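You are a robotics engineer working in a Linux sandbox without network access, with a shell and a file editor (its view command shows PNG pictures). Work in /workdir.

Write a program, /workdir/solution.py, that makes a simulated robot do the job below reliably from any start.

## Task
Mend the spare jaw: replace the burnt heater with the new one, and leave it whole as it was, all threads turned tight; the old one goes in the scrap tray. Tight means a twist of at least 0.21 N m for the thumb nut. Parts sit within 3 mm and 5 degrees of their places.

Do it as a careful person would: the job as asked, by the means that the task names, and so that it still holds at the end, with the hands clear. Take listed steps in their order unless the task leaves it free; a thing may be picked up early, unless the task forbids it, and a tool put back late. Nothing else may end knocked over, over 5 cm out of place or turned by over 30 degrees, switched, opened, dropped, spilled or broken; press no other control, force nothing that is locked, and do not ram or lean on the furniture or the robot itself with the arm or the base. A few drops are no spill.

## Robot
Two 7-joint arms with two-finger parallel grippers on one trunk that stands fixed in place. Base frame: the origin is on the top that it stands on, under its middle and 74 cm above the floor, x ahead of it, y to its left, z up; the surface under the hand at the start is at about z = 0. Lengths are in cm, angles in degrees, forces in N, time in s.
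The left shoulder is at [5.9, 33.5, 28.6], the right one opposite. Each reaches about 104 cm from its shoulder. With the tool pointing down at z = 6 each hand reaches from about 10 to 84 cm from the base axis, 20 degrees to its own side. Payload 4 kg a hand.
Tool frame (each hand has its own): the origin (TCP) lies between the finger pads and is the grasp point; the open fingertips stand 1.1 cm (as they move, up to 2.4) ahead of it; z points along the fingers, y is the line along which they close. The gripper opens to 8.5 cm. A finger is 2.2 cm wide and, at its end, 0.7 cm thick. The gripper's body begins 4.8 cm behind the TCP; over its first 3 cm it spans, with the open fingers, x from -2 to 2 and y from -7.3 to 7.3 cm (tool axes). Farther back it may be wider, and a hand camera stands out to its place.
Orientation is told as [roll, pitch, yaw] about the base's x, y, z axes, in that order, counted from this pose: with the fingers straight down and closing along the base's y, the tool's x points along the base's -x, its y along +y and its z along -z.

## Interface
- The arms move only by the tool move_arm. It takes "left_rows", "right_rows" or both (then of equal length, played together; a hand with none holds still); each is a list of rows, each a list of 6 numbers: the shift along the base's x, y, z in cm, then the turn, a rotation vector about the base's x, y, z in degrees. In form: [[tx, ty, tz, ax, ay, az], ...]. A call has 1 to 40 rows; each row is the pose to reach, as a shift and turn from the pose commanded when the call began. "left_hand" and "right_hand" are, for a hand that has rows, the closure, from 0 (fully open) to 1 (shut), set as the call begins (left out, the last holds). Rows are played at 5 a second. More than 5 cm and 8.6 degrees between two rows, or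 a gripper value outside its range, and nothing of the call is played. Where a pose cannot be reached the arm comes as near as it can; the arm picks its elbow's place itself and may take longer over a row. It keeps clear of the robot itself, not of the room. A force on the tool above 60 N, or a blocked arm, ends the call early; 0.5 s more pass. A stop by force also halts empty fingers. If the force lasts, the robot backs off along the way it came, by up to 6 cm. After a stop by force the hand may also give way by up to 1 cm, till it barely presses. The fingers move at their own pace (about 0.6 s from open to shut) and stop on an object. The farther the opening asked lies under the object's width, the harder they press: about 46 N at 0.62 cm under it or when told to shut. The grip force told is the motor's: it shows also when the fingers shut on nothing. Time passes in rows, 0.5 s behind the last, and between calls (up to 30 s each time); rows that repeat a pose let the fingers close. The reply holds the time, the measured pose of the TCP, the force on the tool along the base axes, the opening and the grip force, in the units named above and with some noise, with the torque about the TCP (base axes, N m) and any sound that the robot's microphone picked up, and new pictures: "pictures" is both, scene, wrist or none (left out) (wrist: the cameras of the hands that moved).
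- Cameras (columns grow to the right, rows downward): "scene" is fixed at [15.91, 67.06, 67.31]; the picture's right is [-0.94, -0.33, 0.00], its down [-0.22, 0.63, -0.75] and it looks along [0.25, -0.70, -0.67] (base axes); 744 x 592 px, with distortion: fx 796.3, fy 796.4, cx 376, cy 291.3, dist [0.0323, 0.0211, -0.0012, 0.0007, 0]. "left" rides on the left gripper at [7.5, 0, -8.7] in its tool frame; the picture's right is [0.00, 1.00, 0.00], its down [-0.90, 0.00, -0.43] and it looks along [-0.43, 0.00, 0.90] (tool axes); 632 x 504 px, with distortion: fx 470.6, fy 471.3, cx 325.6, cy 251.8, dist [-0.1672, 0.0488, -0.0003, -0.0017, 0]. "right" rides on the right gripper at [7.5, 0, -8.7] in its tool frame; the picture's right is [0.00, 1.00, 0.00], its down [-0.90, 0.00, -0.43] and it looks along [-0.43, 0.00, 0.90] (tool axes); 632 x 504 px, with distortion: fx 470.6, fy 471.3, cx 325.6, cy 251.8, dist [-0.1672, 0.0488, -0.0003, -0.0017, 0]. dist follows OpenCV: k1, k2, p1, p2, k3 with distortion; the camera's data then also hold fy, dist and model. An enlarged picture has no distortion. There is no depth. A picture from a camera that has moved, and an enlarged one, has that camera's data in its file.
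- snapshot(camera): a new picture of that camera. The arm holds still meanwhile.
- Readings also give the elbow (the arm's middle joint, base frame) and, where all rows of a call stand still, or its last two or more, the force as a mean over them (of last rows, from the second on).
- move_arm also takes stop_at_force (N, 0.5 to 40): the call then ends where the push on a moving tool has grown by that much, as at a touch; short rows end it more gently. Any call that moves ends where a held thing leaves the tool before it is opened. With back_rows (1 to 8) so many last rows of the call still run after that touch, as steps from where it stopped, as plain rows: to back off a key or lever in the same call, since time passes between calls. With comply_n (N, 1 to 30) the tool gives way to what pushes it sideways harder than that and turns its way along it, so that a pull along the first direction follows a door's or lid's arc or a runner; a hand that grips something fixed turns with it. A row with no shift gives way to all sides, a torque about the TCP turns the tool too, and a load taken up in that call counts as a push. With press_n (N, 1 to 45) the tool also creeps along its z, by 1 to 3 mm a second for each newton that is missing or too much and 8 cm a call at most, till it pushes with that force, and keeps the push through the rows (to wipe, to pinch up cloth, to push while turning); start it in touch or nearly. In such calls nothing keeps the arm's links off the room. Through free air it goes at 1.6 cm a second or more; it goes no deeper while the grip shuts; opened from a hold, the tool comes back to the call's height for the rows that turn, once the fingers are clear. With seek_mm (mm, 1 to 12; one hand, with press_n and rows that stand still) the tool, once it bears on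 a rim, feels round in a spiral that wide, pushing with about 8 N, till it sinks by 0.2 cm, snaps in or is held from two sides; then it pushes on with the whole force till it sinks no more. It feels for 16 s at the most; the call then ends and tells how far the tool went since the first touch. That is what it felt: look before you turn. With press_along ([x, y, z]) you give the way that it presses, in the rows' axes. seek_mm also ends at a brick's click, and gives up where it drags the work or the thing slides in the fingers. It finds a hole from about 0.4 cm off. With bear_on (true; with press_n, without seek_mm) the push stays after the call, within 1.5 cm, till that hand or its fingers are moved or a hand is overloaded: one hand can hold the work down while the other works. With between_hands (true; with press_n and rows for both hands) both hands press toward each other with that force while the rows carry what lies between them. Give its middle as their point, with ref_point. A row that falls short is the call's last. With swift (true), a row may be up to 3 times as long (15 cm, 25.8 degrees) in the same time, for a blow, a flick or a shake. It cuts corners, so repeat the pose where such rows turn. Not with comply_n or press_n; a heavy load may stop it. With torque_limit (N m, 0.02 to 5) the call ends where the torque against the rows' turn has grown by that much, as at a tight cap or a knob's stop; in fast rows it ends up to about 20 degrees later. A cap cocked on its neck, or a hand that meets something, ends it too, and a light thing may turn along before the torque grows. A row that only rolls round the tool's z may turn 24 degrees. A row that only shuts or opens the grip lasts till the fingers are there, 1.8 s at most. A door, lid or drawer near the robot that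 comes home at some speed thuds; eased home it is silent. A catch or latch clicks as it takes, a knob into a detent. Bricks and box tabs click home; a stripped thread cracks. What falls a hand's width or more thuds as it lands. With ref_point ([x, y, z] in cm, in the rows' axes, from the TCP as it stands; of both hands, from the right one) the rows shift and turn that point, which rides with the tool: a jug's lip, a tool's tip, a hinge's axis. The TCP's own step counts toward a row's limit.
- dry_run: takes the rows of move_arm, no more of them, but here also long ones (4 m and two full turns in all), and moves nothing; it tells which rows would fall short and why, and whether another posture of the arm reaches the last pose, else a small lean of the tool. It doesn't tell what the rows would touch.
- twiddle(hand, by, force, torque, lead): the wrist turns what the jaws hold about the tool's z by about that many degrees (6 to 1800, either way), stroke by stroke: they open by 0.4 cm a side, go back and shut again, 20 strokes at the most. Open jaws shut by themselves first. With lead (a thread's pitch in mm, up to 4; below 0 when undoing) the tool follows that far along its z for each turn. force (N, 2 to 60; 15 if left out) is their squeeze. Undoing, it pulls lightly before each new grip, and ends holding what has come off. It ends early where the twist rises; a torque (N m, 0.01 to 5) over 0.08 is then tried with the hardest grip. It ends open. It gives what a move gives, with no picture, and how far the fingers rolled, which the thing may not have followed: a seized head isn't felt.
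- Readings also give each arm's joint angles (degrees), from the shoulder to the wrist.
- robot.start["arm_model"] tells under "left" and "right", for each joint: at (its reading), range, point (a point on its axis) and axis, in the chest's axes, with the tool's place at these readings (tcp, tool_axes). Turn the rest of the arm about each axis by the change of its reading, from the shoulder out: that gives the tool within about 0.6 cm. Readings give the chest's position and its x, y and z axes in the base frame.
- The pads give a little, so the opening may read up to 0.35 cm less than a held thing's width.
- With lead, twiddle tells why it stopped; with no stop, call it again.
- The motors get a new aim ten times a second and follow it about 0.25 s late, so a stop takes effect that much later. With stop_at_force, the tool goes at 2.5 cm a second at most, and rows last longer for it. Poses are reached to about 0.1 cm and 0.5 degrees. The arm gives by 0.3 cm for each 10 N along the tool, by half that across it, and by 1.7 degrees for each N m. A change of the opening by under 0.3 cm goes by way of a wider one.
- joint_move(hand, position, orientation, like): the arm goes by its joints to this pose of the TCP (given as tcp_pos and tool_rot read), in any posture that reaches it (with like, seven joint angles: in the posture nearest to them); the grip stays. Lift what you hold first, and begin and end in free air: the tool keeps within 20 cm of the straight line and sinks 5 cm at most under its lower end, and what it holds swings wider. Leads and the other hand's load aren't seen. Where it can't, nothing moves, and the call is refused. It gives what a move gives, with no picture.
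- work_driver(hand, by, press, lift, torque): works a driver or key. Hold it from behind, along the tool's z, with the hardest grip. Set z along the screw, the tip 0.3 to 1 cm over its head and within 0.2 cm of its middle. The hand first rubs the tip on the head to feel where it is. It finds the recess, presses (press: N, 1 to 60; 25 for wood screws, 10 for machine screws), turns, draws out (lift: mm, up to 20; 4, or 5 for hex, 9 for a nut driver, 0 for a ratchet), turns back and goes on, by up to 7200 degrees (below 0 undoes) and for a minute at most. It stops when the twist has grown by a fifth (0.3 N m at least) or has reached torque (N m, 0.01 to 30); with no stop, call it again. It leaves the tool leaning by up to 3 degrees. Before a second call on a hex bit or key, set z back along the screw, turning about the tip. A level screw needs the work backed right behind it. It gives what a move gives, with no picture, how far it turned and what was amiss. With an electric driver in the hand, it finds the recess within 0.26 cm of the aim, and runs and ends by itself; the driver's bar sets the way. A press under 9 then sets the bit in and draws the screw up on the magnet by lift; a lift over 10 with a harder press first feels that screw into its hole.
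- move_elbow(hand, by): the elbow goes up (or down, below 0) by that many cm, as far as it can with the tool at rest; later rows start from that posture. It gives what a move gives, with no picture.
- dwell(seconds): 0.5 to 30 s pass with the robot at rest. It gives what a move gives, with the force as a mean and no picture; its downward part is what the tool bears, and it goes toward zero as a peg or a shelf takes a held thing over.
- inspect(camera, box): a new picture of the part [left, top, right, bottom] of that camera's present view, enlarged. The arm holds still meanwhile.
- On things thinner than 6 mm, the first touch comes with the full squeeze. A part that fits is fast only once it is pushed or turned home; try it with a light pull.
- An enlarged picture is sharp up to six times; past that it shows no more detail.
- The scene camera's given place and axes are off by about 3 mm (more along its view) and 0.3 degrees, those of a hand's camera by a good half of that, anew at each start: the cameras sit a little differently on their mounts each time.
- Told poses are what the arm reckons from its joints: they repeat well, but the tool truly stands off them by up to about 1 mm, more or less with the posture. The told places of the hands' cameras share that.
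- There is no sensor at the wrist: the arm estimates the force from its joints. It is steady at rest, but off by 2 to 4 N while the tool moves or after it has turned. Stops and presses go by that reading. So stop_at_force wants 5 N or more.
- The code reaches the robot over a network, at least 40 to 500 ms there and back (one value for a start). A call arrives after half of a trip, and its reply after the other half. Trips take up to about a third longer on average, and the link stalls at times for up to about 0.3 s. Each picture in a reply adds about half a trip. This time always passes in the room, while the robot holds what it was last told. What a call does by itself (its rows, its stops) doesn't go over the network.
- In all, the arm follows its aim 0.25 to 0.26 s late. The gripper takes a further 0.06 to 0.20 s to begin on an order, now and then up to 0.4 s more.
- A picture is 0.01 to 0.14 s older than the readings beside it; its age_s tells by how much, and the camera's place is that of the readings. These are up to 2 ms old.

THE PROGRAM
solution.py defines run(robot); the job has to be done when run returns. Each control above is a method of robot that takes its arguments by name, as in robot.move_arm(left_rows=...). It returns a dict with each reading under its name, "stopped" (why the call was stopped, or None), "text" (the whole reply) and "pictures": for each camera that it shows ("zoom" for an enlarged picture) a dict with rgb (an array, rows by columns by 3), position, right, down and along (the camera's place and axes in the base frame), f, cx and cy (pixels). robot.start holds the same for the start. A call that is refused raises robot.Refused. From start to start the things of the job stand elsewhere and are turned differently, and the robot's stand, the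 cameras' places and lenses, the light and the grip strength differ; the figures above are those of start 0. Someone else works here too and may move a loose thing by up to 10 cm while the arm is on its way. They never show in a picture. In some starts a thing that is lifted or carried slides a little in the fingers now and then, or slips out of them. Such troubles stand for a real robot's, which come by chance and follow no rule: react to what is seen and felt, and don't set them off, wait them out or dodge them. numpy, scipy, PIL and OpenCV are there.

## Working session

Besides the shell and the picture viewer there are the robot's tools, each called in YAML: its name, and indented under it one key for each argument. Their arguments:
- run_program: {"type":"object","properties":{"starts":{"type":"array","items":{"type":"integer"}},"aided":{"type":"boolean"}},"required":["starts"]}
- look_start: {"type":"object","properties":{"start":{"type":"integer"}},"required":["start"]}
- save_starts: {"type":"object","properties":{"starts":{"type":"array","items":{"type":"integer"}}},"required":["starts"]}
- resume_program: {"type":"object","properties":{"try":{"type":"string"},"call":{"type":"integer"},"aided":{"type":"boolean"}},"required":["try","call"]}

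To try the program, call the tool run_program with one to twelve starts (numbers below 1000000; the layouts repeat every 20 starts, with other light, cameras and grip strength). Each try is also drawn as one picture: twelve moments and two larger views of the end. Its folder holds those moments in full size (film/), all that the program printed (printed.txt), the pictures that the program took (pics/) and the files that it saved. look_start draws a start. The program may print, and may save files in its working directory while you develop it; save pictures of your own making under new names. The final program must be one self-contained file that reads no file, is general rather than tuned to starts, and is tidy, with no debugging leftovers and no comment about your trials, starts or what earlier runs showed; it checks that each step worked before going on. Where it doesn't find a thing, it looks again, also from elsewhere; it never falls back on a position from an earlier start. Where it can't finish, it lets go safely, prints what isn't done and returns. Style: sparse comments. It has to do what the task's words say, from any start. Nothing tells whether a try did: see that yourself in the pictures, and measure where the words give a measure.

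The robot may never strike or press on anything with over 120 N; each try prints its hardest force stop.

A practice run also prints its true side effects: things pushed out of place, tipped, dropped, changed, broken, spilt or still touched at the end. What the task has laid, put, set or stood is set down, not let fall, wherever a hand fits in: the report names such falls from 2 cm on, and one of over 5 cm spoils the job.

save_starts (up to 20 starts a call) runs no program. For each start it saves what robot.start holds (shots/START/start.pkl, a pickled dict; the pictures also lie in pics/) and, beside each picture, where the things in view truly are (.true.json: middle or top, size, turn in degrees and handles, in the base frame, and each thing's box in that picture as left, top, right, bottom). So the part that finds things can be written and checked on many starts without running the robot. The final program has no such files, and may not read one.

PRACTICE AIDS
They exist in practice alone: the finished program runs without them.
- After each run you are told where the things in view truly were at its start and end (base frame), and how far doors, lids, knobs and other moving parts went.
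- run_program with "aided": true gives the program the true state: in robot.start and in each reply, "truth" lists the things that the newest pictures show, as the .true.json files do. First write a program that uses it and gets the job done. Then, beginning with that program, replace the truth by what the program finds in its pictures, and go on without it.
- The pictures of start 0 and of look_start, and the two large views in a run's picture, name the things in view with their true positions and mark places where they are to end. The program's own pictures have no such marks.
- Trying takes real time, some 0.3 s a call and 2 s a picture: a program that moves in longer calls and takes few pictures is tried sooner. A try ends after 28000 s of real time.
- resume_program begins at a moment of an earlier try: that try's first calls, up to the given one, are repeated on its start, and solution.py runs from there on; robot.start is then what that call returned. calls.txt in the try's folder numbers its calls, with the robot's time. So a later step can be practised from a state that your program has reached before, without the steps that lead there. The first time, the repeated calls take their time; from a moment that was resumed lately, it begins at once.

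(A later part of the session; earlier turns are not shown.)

```bash
cd /workdir && cat dev/trace.py dev/fake.py dev/fakeall.sh dev/lib.py dev/pre.py dev/mont.py; cat runs/011_start310/log.txt | cut -c1-220 | head -50; wc -l runs/011_*/log.txt
```

```text
import sys, time as _time, traceback
_run = run
def _f(a): return np.round(np.asarray(a, float), 2).tolist()
class _Proxy:
    def __init__(s, r): s._r, s.start, s.Refused, s.n = r, r.start, r.Refused, 0
    def __getattr__(s, name):
        def call(**kw):
            s.n += 1
            r = getattr(s._r, name)(**kw)
            side = kw.get('hand') or kw.get('camera') or ('left' if 'left_rows' in kw else 'right')
            known = ('time:', 'left_', 'right_', 'chest ', 'left joints allow', 'right joints allow')
            extra = ' | '.join(l[:260] for l in r['text'].split('\n') if l and not l.startswith(known))
            if name == 'snapshot':
                print('#%d snap' % s.n, side, [(t['name'][:6], t['centre'], t['yaw'], t['tilt']) for t in r.get('truth', []) if 'centre' in t and 'leaf' not in t['name']] or '')
            elif name == 'dry_run':
                if 'every row' not in extra: print('#%d DRY' % s.n, extra)
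            else:
                g = lambda k: r[side + '_' + k]
                o = {k: v for k, v in kw.items() if not k.endswith('rows') and k not in ('position', 'orientation', 'like', 'hand')}
                print('#%d t%.0f' % (s.n, r['time']), name[:2], side[0], len(kw.get(side + '_rows', [])), {k[-6:]: round(v, 2) for k, v in o.items()} or '', g('tcp_pos'), g('tool_rot'), 'F', g('wrist_force'), 'Mz', g('moment')[2], 'w', g('grip_width'), 'j', [round(x) for x in g('joint angles')], ('!! ' + extra) if extra else '')
            return r
        return call
def _show(v):
    if isinstance(v, Part): return '%s<%s %s>' % (v.kind.name, v.place, _f(v.pose))
    if isinstance(v, Kind): return v.name
    if isinstance(v, Plan): return 'Plan(%s %.1f %s %s)' % (v.arm.side, v.cost, None if v.posture is None else np.round(v.posture).tolist(), np.round(v.route[[0, -1]]).tolist())
    if isinstance(v, (str, bool, np.bool_, type(None))): return str(v)
    if isinstance(v, (float, int, np.floating)): return '%.2f' % v
    if isinstance(v, np.ndarray): return str(_f(v)) if v.size < 10 and v.ndim == 1 else '.'
    if isinstance(v, (tuple, list)): return '(' + ' '.join(_show(x) for x in v[:4]) + ')' if not (v and isinstance(v[0], (Plan, View))) else '%d' % len(v)
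    return '.'
def _wrap(f, name, before):
    def g(*a, **k):
        if before: print('>>', name, *[_show(x) for x in a if _show(x) != '.'])
        t = _time.process_time(); r = f(*a, **k); t = _time.process_time() - t
        if not before: print('  =', name, *[_show(x) for x in a if _show(x) != '.'], '->', _show(r), '(%.1fs)' % t if t > 0.5 else '')
        return r
    return g
for _n in ('bring', 'find', 'unscrew', 'tighten', 'set_down', 'fit', 'back_off', 'pick'): setattr(Job, _n, _wrap(getattr(Job, _n), _n, True))
for _n in ('approach', 'plan', 'sight', 'verify_seat', 'is_caught'): setattr(Job, _n, _wrap(getattr(Job, _n), _n, False))
for _n in ('fit_held', 'fit_part', 'calibrate', 'find_jaw', 'find_tray', 'part_candidates'): globals()[_n] = _wrap(globals()[_n], _n, False)
def run(robot):
    out = sys.stdout; sys.stdout = open('log.txt', 'w', buffering=1)
    try: _run(_Proxy(robot))
    except Exception: traceback.print_exc(file=sys.stdout)
    print('CPU %.0f' % _time.process_time())
    sys.stdout = out
    L = open('log.txt').read().split('\n')
    print(L[-3][:200], '|', L[-2], '|', sum(l.startswith('>> back_off') for l in L) - 1, 'mishaps')
"""Crude stand-in robot: checks logic and planning only. usage: fake.py layouts..."""
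exec(open('/workdir/dev/pre.py').read())
import io, contextlib
HEAT={9:(24,24,60),10:(14.5,24.7,120)}
class Fake:
    class Refused(Exception): pass
    def __init__(s,n,heater=None):
        s.start=pickle.load(open(f'/workdir/shots/{n}/start.pkl','rb')); s.t=0; T=truth(n); s.J=jaw_truth(n)
        s.ch={a:Chain(s.start['arm_model'][a],s.start) for a in ('left','right')}
        s.q={a:np.array([s.start[a+'_joint angles']],float) for a in s.ch}; s.w={a:8.5 for a in s.ch}; s.cmd={a:s.fk(a) for a in s.ch}
        h=heater or HEAT.get(n) or (*T['new heater']['centre'][:2],T['new heater']['yaw'])
        ax=turn_z(s.J[2])[:,0]; s.tray=s.J+25*ax; s.leaf=T['leaflet']
        s.P=[dict(k=k,p=s.J+ax*a,z=k.seat,th=12 if k is NUT else 0) for k,a in ((NUT,-STUD),(NUT,STUD),(SLEEVE,-STUD),(SLEEVE,STUD),(BAR,0),(BURNT,0))]+[dict(k=HEATER,p=np.array(h,float),z=0,th=0)]
        s.held=None; s.swings=0
    def fk(s,a): P,_,R=s.ch[a].frames(s.q[a]); return P[0,7],R[0]
    def reply(s,text='',stopped=None,dz=0):
        r=dict(time=s.t,text=text,stopped=stopped)
        for a in s.ch:
            p,R=s.fk(a); r.update({a+'_tcp_pos':(p+[0,0,dz]).round(2).tolist(),a+'_tool_rot':Rotation.from_matrix(R@DOWN).as_euler('xyz',degrees=True).round(1).tolist(),a+'_joint angles':s.q[a][0].round(1).tolist(),a+'_grip_width':s.w[a],a+'_wrist_force':0,a+'_moment':[0,0,0]})
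        return r
    def follow(s,a,rows,q):
        p,R=s.cmd[a]; bad=False; c=s.ch[a]
        for r in rows:
            for i in range(6): q,e=c.step(q,(p+r[:3])[None],(turn(r[3:])@R)[None]); q=np.clip(q,*c.limits.T)
            bad|=e[0]>.2
        return q,bad,(p+r[:3],turn(r[3:])@R)
    def dry_run(s,**k):
        a='left' if 'left_rows' in k else 'right'; assert len(k[a+'_rows'])<=40
        rows=np.vstack([np.zeros(6),k[a+'_rows']]); fine=[]
        for u,v in zip(rows,rows[1:]):
            for f in np.linspace(0,1,7)[1:]: fine.append(np.r_[u[:3]+f*(v-u)[:3],turn_between(np.eye(3),turn(f*turn_between(turn(u[3:]),turn(v[3:])))@turn(u[3:]))])
        return dict(text='out of reach' if s.follow(a,fine,s.q[a])[1] else 'every row is in reach')
    def move_arm(s,**k):
        a='left' if 'left_rows' in k else 'right'; rows=np.array(k[a+'_rows']); assert 1<=len(rows)<=40
        for u,v in zip(np.vstack([np.zeros(6),rows]),rows):
            d=turn_between(turn(u[3:]),turn(v[3:])); assert np.linalg.norm((v-u)[:3])<=5 and (np.linalg.norm(d)<=8.6 or np.hypot(*d[:2])<.2 and abs(d[2])<24),(u,v)
        p,R=s.cmd[a]; tip=p+TIP*R[:,2]
        if a+'_hand' in k:
            w=8.6*(1-k[a+'_hand'])
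            if w>1: s.held=None; s.w[a]=w
            elif not s.held:
                c=[x for x in s.P if np.linalg.norm(x['p'][:2]-tip[:2])<.6 and 0<tip[2]-x['z']<1.5]
                s.held=max(c,key=lambda x:x['z']) if c else None; s.w[a]=2*s.held['k'].half[1] if c else 0
        s.q[a],bad,s.cmd[a]=s.follow(a,rows,s.q[a]); s.t+=len(rows)/5+.8; h=s.held; dz=0; stop=None
        if h:
            d=rows[-1]; h['p']=h['p']+[d[0],d[1],d[5]]; spin=round(d[5]/176)
            if h['th']>0 or (h['k'] is NUT and spin<0 and h['z']<8.3 and h['z']>7):
                h['th']-=spin
                if h['th']>12: h['th']=12; stop='torque'
                if h['th']>0: h['z']=7.4+(12-h['th'])*.061; dz=h['z']+.2+TIP-s.cmd[a][0][2]; dz=min(dz,0)
            else:
                h['z']+=d[2]
                ax=turn_z(s.J[2]); L=np.abs((h['p']-s.J)@ax)[:2]
                floor=(8.1 if h['k'] is NUT else h['k'].seat) if (L<[8,2]).all() else .5 if (np.abs((h['p']-s.tray)@ax)[:2]<[8,5]).all() else 0
                if h['z']<floor and 'stop_at_force' in k:
                    s.q[a],_,s.cmd[a]=s.follow(a,np.array([[0,0,floor-h['z'],0,0,0]]),s.q[a]); h['z']=floor; return s.reply("on the row's line",'force')
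        return s.reply('out of reach' if bad else '',stop,dz)
    def twiddle(s,hand,**k): s.held=None; s.w[hand]=4.2; s.cmd[hand]=s.fk(hand); return s.reply('torque asked')
    def joint_move(s,hand,like,**k): s.q[hand]=np.array([like]); s.cmd[hand]=s.fk(hand); s.t+=4; s.swings+=1; return s.reply()
    def snapshot(s,camera):
        pic=dict(s.start['pictures'][camera])
        if camera!='scene':
            p,R=s.fk(camera); t=np.radians(25.45); A=np.array([[0,1,0],[-np.cos(t),0,-np.sin(t)],[-np.sin(t),0,np.cos(t)]])@R.T
            pic.update(position=p+R@CAMERA,right=A[0],down=A[1],along=A[2])
        v=View(pic); im=np.zeros(v.rgb.shape,np.uint8)+100
        back=turn_z(s.J[2])[:,1]; g=np.mgrid[-14:100:4,-60:60:4].reshape(2,-1).T
        for c in g[g@back[:2]<(62 if back[0]>.5 else 42)]:
            Q=np.c_[c+np.array([[0,0],[4,0],[4,4],[0,4]]),np.zeros(4)]
            if (((Q-v.position)@v.axes[2])>8).all(): cv2.fillConvexPoly(im,v.project(Q).astype(np.int32),(80,110,90))
        def solid(Q):
            if (((Q-v.position)@v.axes[2])>3).all(): cv2.fillConvexPoly(im,cv2.convexHull(v.project(Q).astype(np.int32)),(100,100,100))
        def box(p,h,t): solid(np.array(list(product((-h[0],h[0]),(-h[1],h[1]),(0,t))))@turn_z(p[2]).T+[p[0],p[1],0])
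        box(s.J,PLATE_HALF,.8); box(s.J,(8.3,2.5),9); box(s.tray,TRAY_HALF,3); box((-2,0,0),(9,4),11); box((6,33,0),(5,5),25); box((6,-33,0),(5,5),25)
        for x in np.arange(-21,21,6): solid(np.array([(x+u,y,z) for u in (0,6) for y,z in ((-9.5,0),(9.5,0),(4,26.5))])@turn_z(s.J[2]).T+[*s.leaf['centre'][:2],0])
        for x in s.P:
            if x['z']<.2: box(x['p'],x['k'].half,1.7)
        pic['rgb']=im; return dict(pictures={camera:pic},text='')
def seen(v,p): return v.sees(np.array([[p[0],p[1],1.]]))[0]
def find_jaw(vs): return F.J.copy()
def find_tray(vs,*a): return F.tray.copy() if any(seen(v,F.tray) for v in vs) else None
def calibrate(vs,t,j): return F.J.copy(),np.zeros(6),1
def fit_held(*a): return np.zeros(5),1
def fit_part(v,k,g,*a): return np.array(g,float),1
def part_candidates(v,k,c,r): return [(1,*x['p']) for x in F.P if x['k'] is k and abs(x['z'])<.3 and seen(v,x['p']) and np.linalg.norm(x['p'][:2]-c)<r]
exec(open('/workdir/dev/trace.py').read())
if __name__=='__main__':
  for n in sys.argv[1:]:
    n,*h=map(int,n.split(',')); F=Fake(n,h); os.makedirs(f'/tmp/fake/{n}',exist_ok=True); os.chdir(f'/tmp/fake/{n}')
    print(n,end=' '); t=_time.process_time(); run(F); L=open('log.txt').read()
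    print('    sim %.0f cpu %.0f swings %d picks %d'%(F.t,_time.process_time()-t,F.swings,L.count('>> pick')),'costs',' '.join(a[0]+'%.0f'%float(b) for a,b in re.findall(r'approach .*Plan\((\w+) ([\d.]+)',L)),flush=True)
export OMP_NUM_THREADS=1; cd /workdir; (python dev/fake.py 0 1 2 3 4 5 6 7 8 9 > /tmp/a.txt & python dev/fake.py 10 11 12 13 14 15 16 17 18 19 > /tmp/b.txt; wait); cat /tmp/a.txt /tmp/b.txt | paste - - | sed 's/The jaw is mended. | CPU [0-9]* | 0 mishaps//' | cut -c1-220
import json, glob, os, pickle, sys, re
from PIL import Image
def load(path):
    d = json.load(open(path[:-4] + '.json')); d['rgb'] = np.array(Image.open(path).convert('RGB')); return d
def truth(n):
    T = {}
    for c in ('scene', 'left', 'right'):
        for t in json.load(open(f'/workdir/shots/{n % 20}/pics/000_{c}.true.json'))['things']: T.setdefault(t['name'], t)
    return T
def jaw_truth(n):
    T = truth(n); t = T['scrap'] if 'crimp bar' not in T else None
    if t: return np.array([t['top'][0], t['top'][1] + 25, -90.])
    t = T['crimp bar']; return np.array([*t['centre'][:2], t['yaw']])
def tile(ims, cols, out):
    h = max(i.shape[0] for i in ims); w = max(i.shape[1] for i in ims)
    m = np.zeros((h * ((len(ims) + cols - 1) // cols), w * cols, 3), np.uint8)
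    for k, i in enumerate(ims):
        i = np.clip(i, 0, 255).astype(np.uint8)
        if i.ndim == 2: i = np.dstack([i] * 3)
        m[k // cols * h:k // cols * h + i.shape[0], k % cols * w:k % cols * w + i.shape[1]] = i
    Image.fromarray(m).save(out)
np.set_printoptions(precision=2, suppress=True, linewidth=170)
exec(''.join(open('/workdir/'+f).read() for f in ('src/head.py','src/kin.py','src/view.py','src/edges.py','src/things.py','src/find.py','src/room.py','src/plan.py','src/arm.py','src/job.py','dev/lib.py')))
import time
import sys
from PIL import Image
out, cols, scale = sys.argv[1], int(sys.argv[2]), float(sys.argv[3])
ims = [Image.open(f).convert('RGB') for f in sys.argv[4:]]
w = int(max(i.width for i in ims)*scale); h = int(max(i.height for i in ims)*scale)
m = Image.new('RGB', (w*cols, h*((len(ims)+cols-1)//cols)))
for k, i in enumerate(ims): m.paste(i.resize((int(i.width*scale), int(i.height*scale)), Image.LANCZOS), ((k%cols)*w, (k//cols)*h))
m.save(out)
#1 t1 mo r 3  [37.49, -2.44, 42.0] [0.1, -0.1, 0.0] F [-0.4, -0.2, -0.8] Mz 0.0 w 8.52 j [41, 18, -5, 65, 2, 98, 135] 
#2 t2 mo l 2  [34.79, 30.13, 41.97] [0.0, -0.1, 0.1] F [1.8, 1.6, -0.4] Mz -0.03 w 8.52 j [105, -27, 63, 90, 24, 101, 140] 
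#3 t5 jo r 0  [45.4, -32.87, 73.07] [64.9, -0.1, -89.8] F [-2.7, 0.5, -1.6] Mz 0.27 w 8.52 j [3, -20, 1, 75, 2, 60, 89] 
#4 t11 jo l 0  [45.41, 32.93, 73.04] [-64.7, 0.0, 90.1] F [5.4, 0.5, 1.0] Mz -0.19 w 8.52 j [2, -20, 1, 75, 1, 60, 89] 
#5 snap scene [('new he', [14.5, 24.7, 0.8], 93.0, 0), ('crimp ', [26.5, 10.0, 5.0], -90.0, 0), ('spacer', [26.5, 16.2, 6.6], -90.0, 0), ('spacer', [26.5, 3.8, 6.6], -90.0, 0), ('thumb ', [26.5, 16.2, 8.2], -90.0, 0), ('
  = plan [0.0, 3.0] (.) -> 6 
#6 t15 jo r 0  [32.6, 4.6, 37.92] [-0.1, 0.2, -90.1] F [-1.9, -1.7, -0.6] Mz -0.08 w 8.52 j [54, 20, -1, 68, 0, 91, 35] 
#8 t16 mo r 1 {'t_hand': 0.01} [33.07, 4.92, 38.09] [0.3, -0.1, -90.1] F [-1.6, -0.9, 1.3] Mz 0.0 w 8.52 j [54, 21, -1, 67, 1, 92, 35] 
  = approach 6 8.50 -> Plan(right 6.0 [54.0, 20.0, 0.0, 68.0, -0.0, 92.0, 36.0] [[33.0, 5.0, 38.0, 270.0, 0.0], [33.0, 5.0, 38.0, 270.0, 0.0]]) 
#9 snap right [('new he', [14.5, 24.7, 0.8], 93.0, 0), ('crimp ', [26.5, 10.0, 5.0], -90.0, 0), ('spacer', [26.5, 16.2, 6.6], -90.0, 0), ('spacer', [26.5, 3.8, 6.6], -90.0, 0), ('thumb ', [26.5, 16.2, 8.2], -90.0, 0), ('
  = plan [0.0, 3.0] (.) -> 8 
#11 t19 mo r 12 {'t_hand': 0.01} [33.03, 4.96, 38.08] [-0.1, -0.2, -180.0] F [-2.1, -1.1, -0.9] Mz -0.02 w 8.52 j [64, 21, 16, 67, -6, 92, -49] 
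  = approach 8 8.50 -> Plan(right 2.2 None [[33.0, 5.0, 38.0, 180.0, 0.0], [33.0, 5.0, 38.0, 180.0, 0.0]]) 
#12 snap right [('new he', [14.5, 24.7, 0.8], 93.0, 0), ('crimp ', [26.5, 10.0, 5.0], -90.0, 0), ('spacer', [26.5, 16.2, 6.6], -90.0, 0), ('spacer', [26.5, 3.8, 6.6], -90.0, 0), ('thumb ', [26.5, 16.2, 8.2], -90.0, 0), (
  = plan [0.0, 3.0] (.) -> 8 
#14 t23 mo r 12 {'t_hand': 0.01} [32.99, 4.97, 38.06] [0.2, -0.1, 90.0] F [-0.9, -0.4, -1.0] Mz -0.02 w 8.52 j [75, 23, 34, 68, -13, 94, -134] 
  = approach 8 8.50 -> Plan(right 6.9 None [[33.0, 5.0, 38.0, 90.0, 0.0], [33.0, 5.0, 38.0, 90.0, 0.0]]) 
#15 snap right [('new he', [14.5, 24.7, 0.8], 93.0, 0), ('crimp ', [26.5, 10.0, 5.0], -90.0, 0), ('spacer', [26.5, 16.2, 6.6], -90.0, 0), ('spacer', [26.5, 3.8, 6.6], -90.0, 0), ('thumb ', [26.5, 16.2, 8.2], -90.0, 0), (
  = plan [0.0, 3.0] (.) -> 8 
#16 DRY right hand would fall short: row 5, 6 (row 5: joint 6, 7 at its end (1 is at the shoulder); short by 0.1 cm and 68.0 degrees; another posture of the arm reaches the last pose)
  = approach 8 8.50 -> None 
  = find_jaw 4 -> [26.68, 10.82, 269.95] (4.4s)
  = find_tray 4 -> [26.5, -14.7, 90.0] (1.4s)
  = part_candidates new heater (35.00 0.00) 50.00 -> ((0.56 31.60 2.60 90.00) (0.55 28.00 -1.20 0.00) (0.54 26.20 -1.20 0.00) (0.54 31.60 16.80 90.00)) (0.8s)
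  = sight new heater<lost [26.68, 10.82, 269.95]> (35.00 0.00) 50.00 -> False (0.8s)
  = part_candidates new heater (35.00 0.00) 50.00 -> ((0.59 -1.20 4.20 0.00) (0.57 14.60 24.80 95.00) (0.55 26.20 21.00 0.00) (0.55 28.00 21.00 0.00)) (0.7s)
  = sight new heater<lost [26.68, 10.82, 269.95]> (35.00 0.00) 50.00 -> False (0.7s)
  = part_candidates new heater (35.00 0.00) 50.00 -> ((0.60 48.40 -23.20 140.00) (0.54 25.80 -0.80 0.00) (0.54 27.40 -0.80 0.00) (0.54 31.00 3.00 90.00)) (0.7s)
  = sight new heater<lost [26.68, 10.82, 269.95]> (35.00 0.00) 50.00 -> False (0.7s)
  = part_candidates new heater (35.00 0.00) 50.00 -> ((0.95 14.60 25.20 95.00) (0.58 21.80 17.40 90.00) (0.55 21.80 3.20 90.00) (0.53 31.00 19.00 90.00)) (0.7s)
  = fit_part new heater (14.60 25.20 95.00) -> ([14.51, 25.43, 93.1] 1.00) 
  = sight new heater<on the bench [14.51, 25.43, 273.1]> (35.00 0.00) 50.00 -> True (0.8s)
#17 t44 jo r 0  [45.4, -32.82, 73.06] [64.8, 0.1, -90.1] F [-1.7, -0.1, -2.3] Mz 0.34 w 8.52 j [2, -20, 1, 75, 1, 60, 89] 
  = plan (.) 4.20 0.00 -> 23 
  = plan (.) 4.20 0.00 -> 23 
  = plan (.) 3.00 3.70 -> 73 
  = plan [0.0, 0.0, 0.0, 0.0] (.) 3.00 3.70 -> () 
  = plan (.) 4.20 0.00 -> 81 (0.5s)
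  = plan (.) 4.20 0.00 -> 17 
  = plan (.) 3.00 3.70 -> 93 
  = plan [0.0, 0.0, 0.0, 0.0] (.) 3.00 3.70 -> () 
  = plan (.) -> 29 
#18 t56 jo r 0  [32.41, 4.71, 38.0] [-0.2, 0.1, 129.8] F [-3.1, -1.4, -2.6] Mz 0.18 w 8.52 j [55, 20, 0, 68, 0, 92, -105] 
#20 t58 mo r 4 {'t_hand': 0.01} [29.92, 6.9, 23.69] [0.3, 0.2, 129.8] F [-2.5, -1.0, -2.2] Mz 0.02 w 8.52 j [58, 25, -1, 88, 0, 68, -110] 
  = approach 29 8.50 -> Plan(right 7.8 [55.0, 20.0, 0.0, 68.0, -0.0, 92.0, -105.0] [[30.0, 7.0, 24.0, 130.0, 0.0], [30.0, 7.0, 24.0, 130.0, 0.0]]) 
#21 snap right [('new he', [14.5, 24.7, 0.8], 93.0, 0), ('crimp ', [26.5, 10.0, 5.0], -90.0, 0), ('spacer', [26.5, 16.2, 6.6], -90.0, 0), ('spacer', [26.5, 3.8, 6.6], -90.0, 0), ('thumb ', [26.5, 16.2, 8.2], -90.0, 0), (
  = plan (.) -> 27 
#23 t60 mo r 7 {'t_hand': 0.01} [33.96, 11.43, 29.3] [0.3, -0.3, -175.4] F [-0.8, -0.2, -3.0] Mz 0.13 w 8.52 j [51, 32, -12, 67, 6, 83, -58] 
  = approach 27 8.50 -> Plan(right 2.0 None [[34.0, 11.0, 29.0, 185.0, 0.0], [34.0, 11.0, 29.0, 185.0, 0.0]]) 
#24 snap right [('new he', [14.5, 24.7, 0.8], 93.0, 0), ('crimp ', [26.5, 10.0, 5.0], -90.0, 0), ('spacer', [26.5, 16.2, 6.6], -90.0, 0), ('spacer', [26.5, 3.8, 6.6], -90.0, 0), ('thumb ', [26.5, 16.2, 8.2], -90.0, 0), (
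   133 runs/011_start300/log.txt
   986 runs/011_start301/log.txt
    82 runs/011_start302/log.txt
   133 runs/011_start304/log.txt
  1052 runs/011_start305/log.txt
   626 runs/011_start310/log.txt
   133 runs/011_start311/log.txt
    92 runs/011_start313/log.txt
   133 runs/011_start314/log.txt
    93 runs/011_start315/log.txt
    82 runs/011_start317/log.txt
   223 runs/011_start318/log.txt
  3768 total
```

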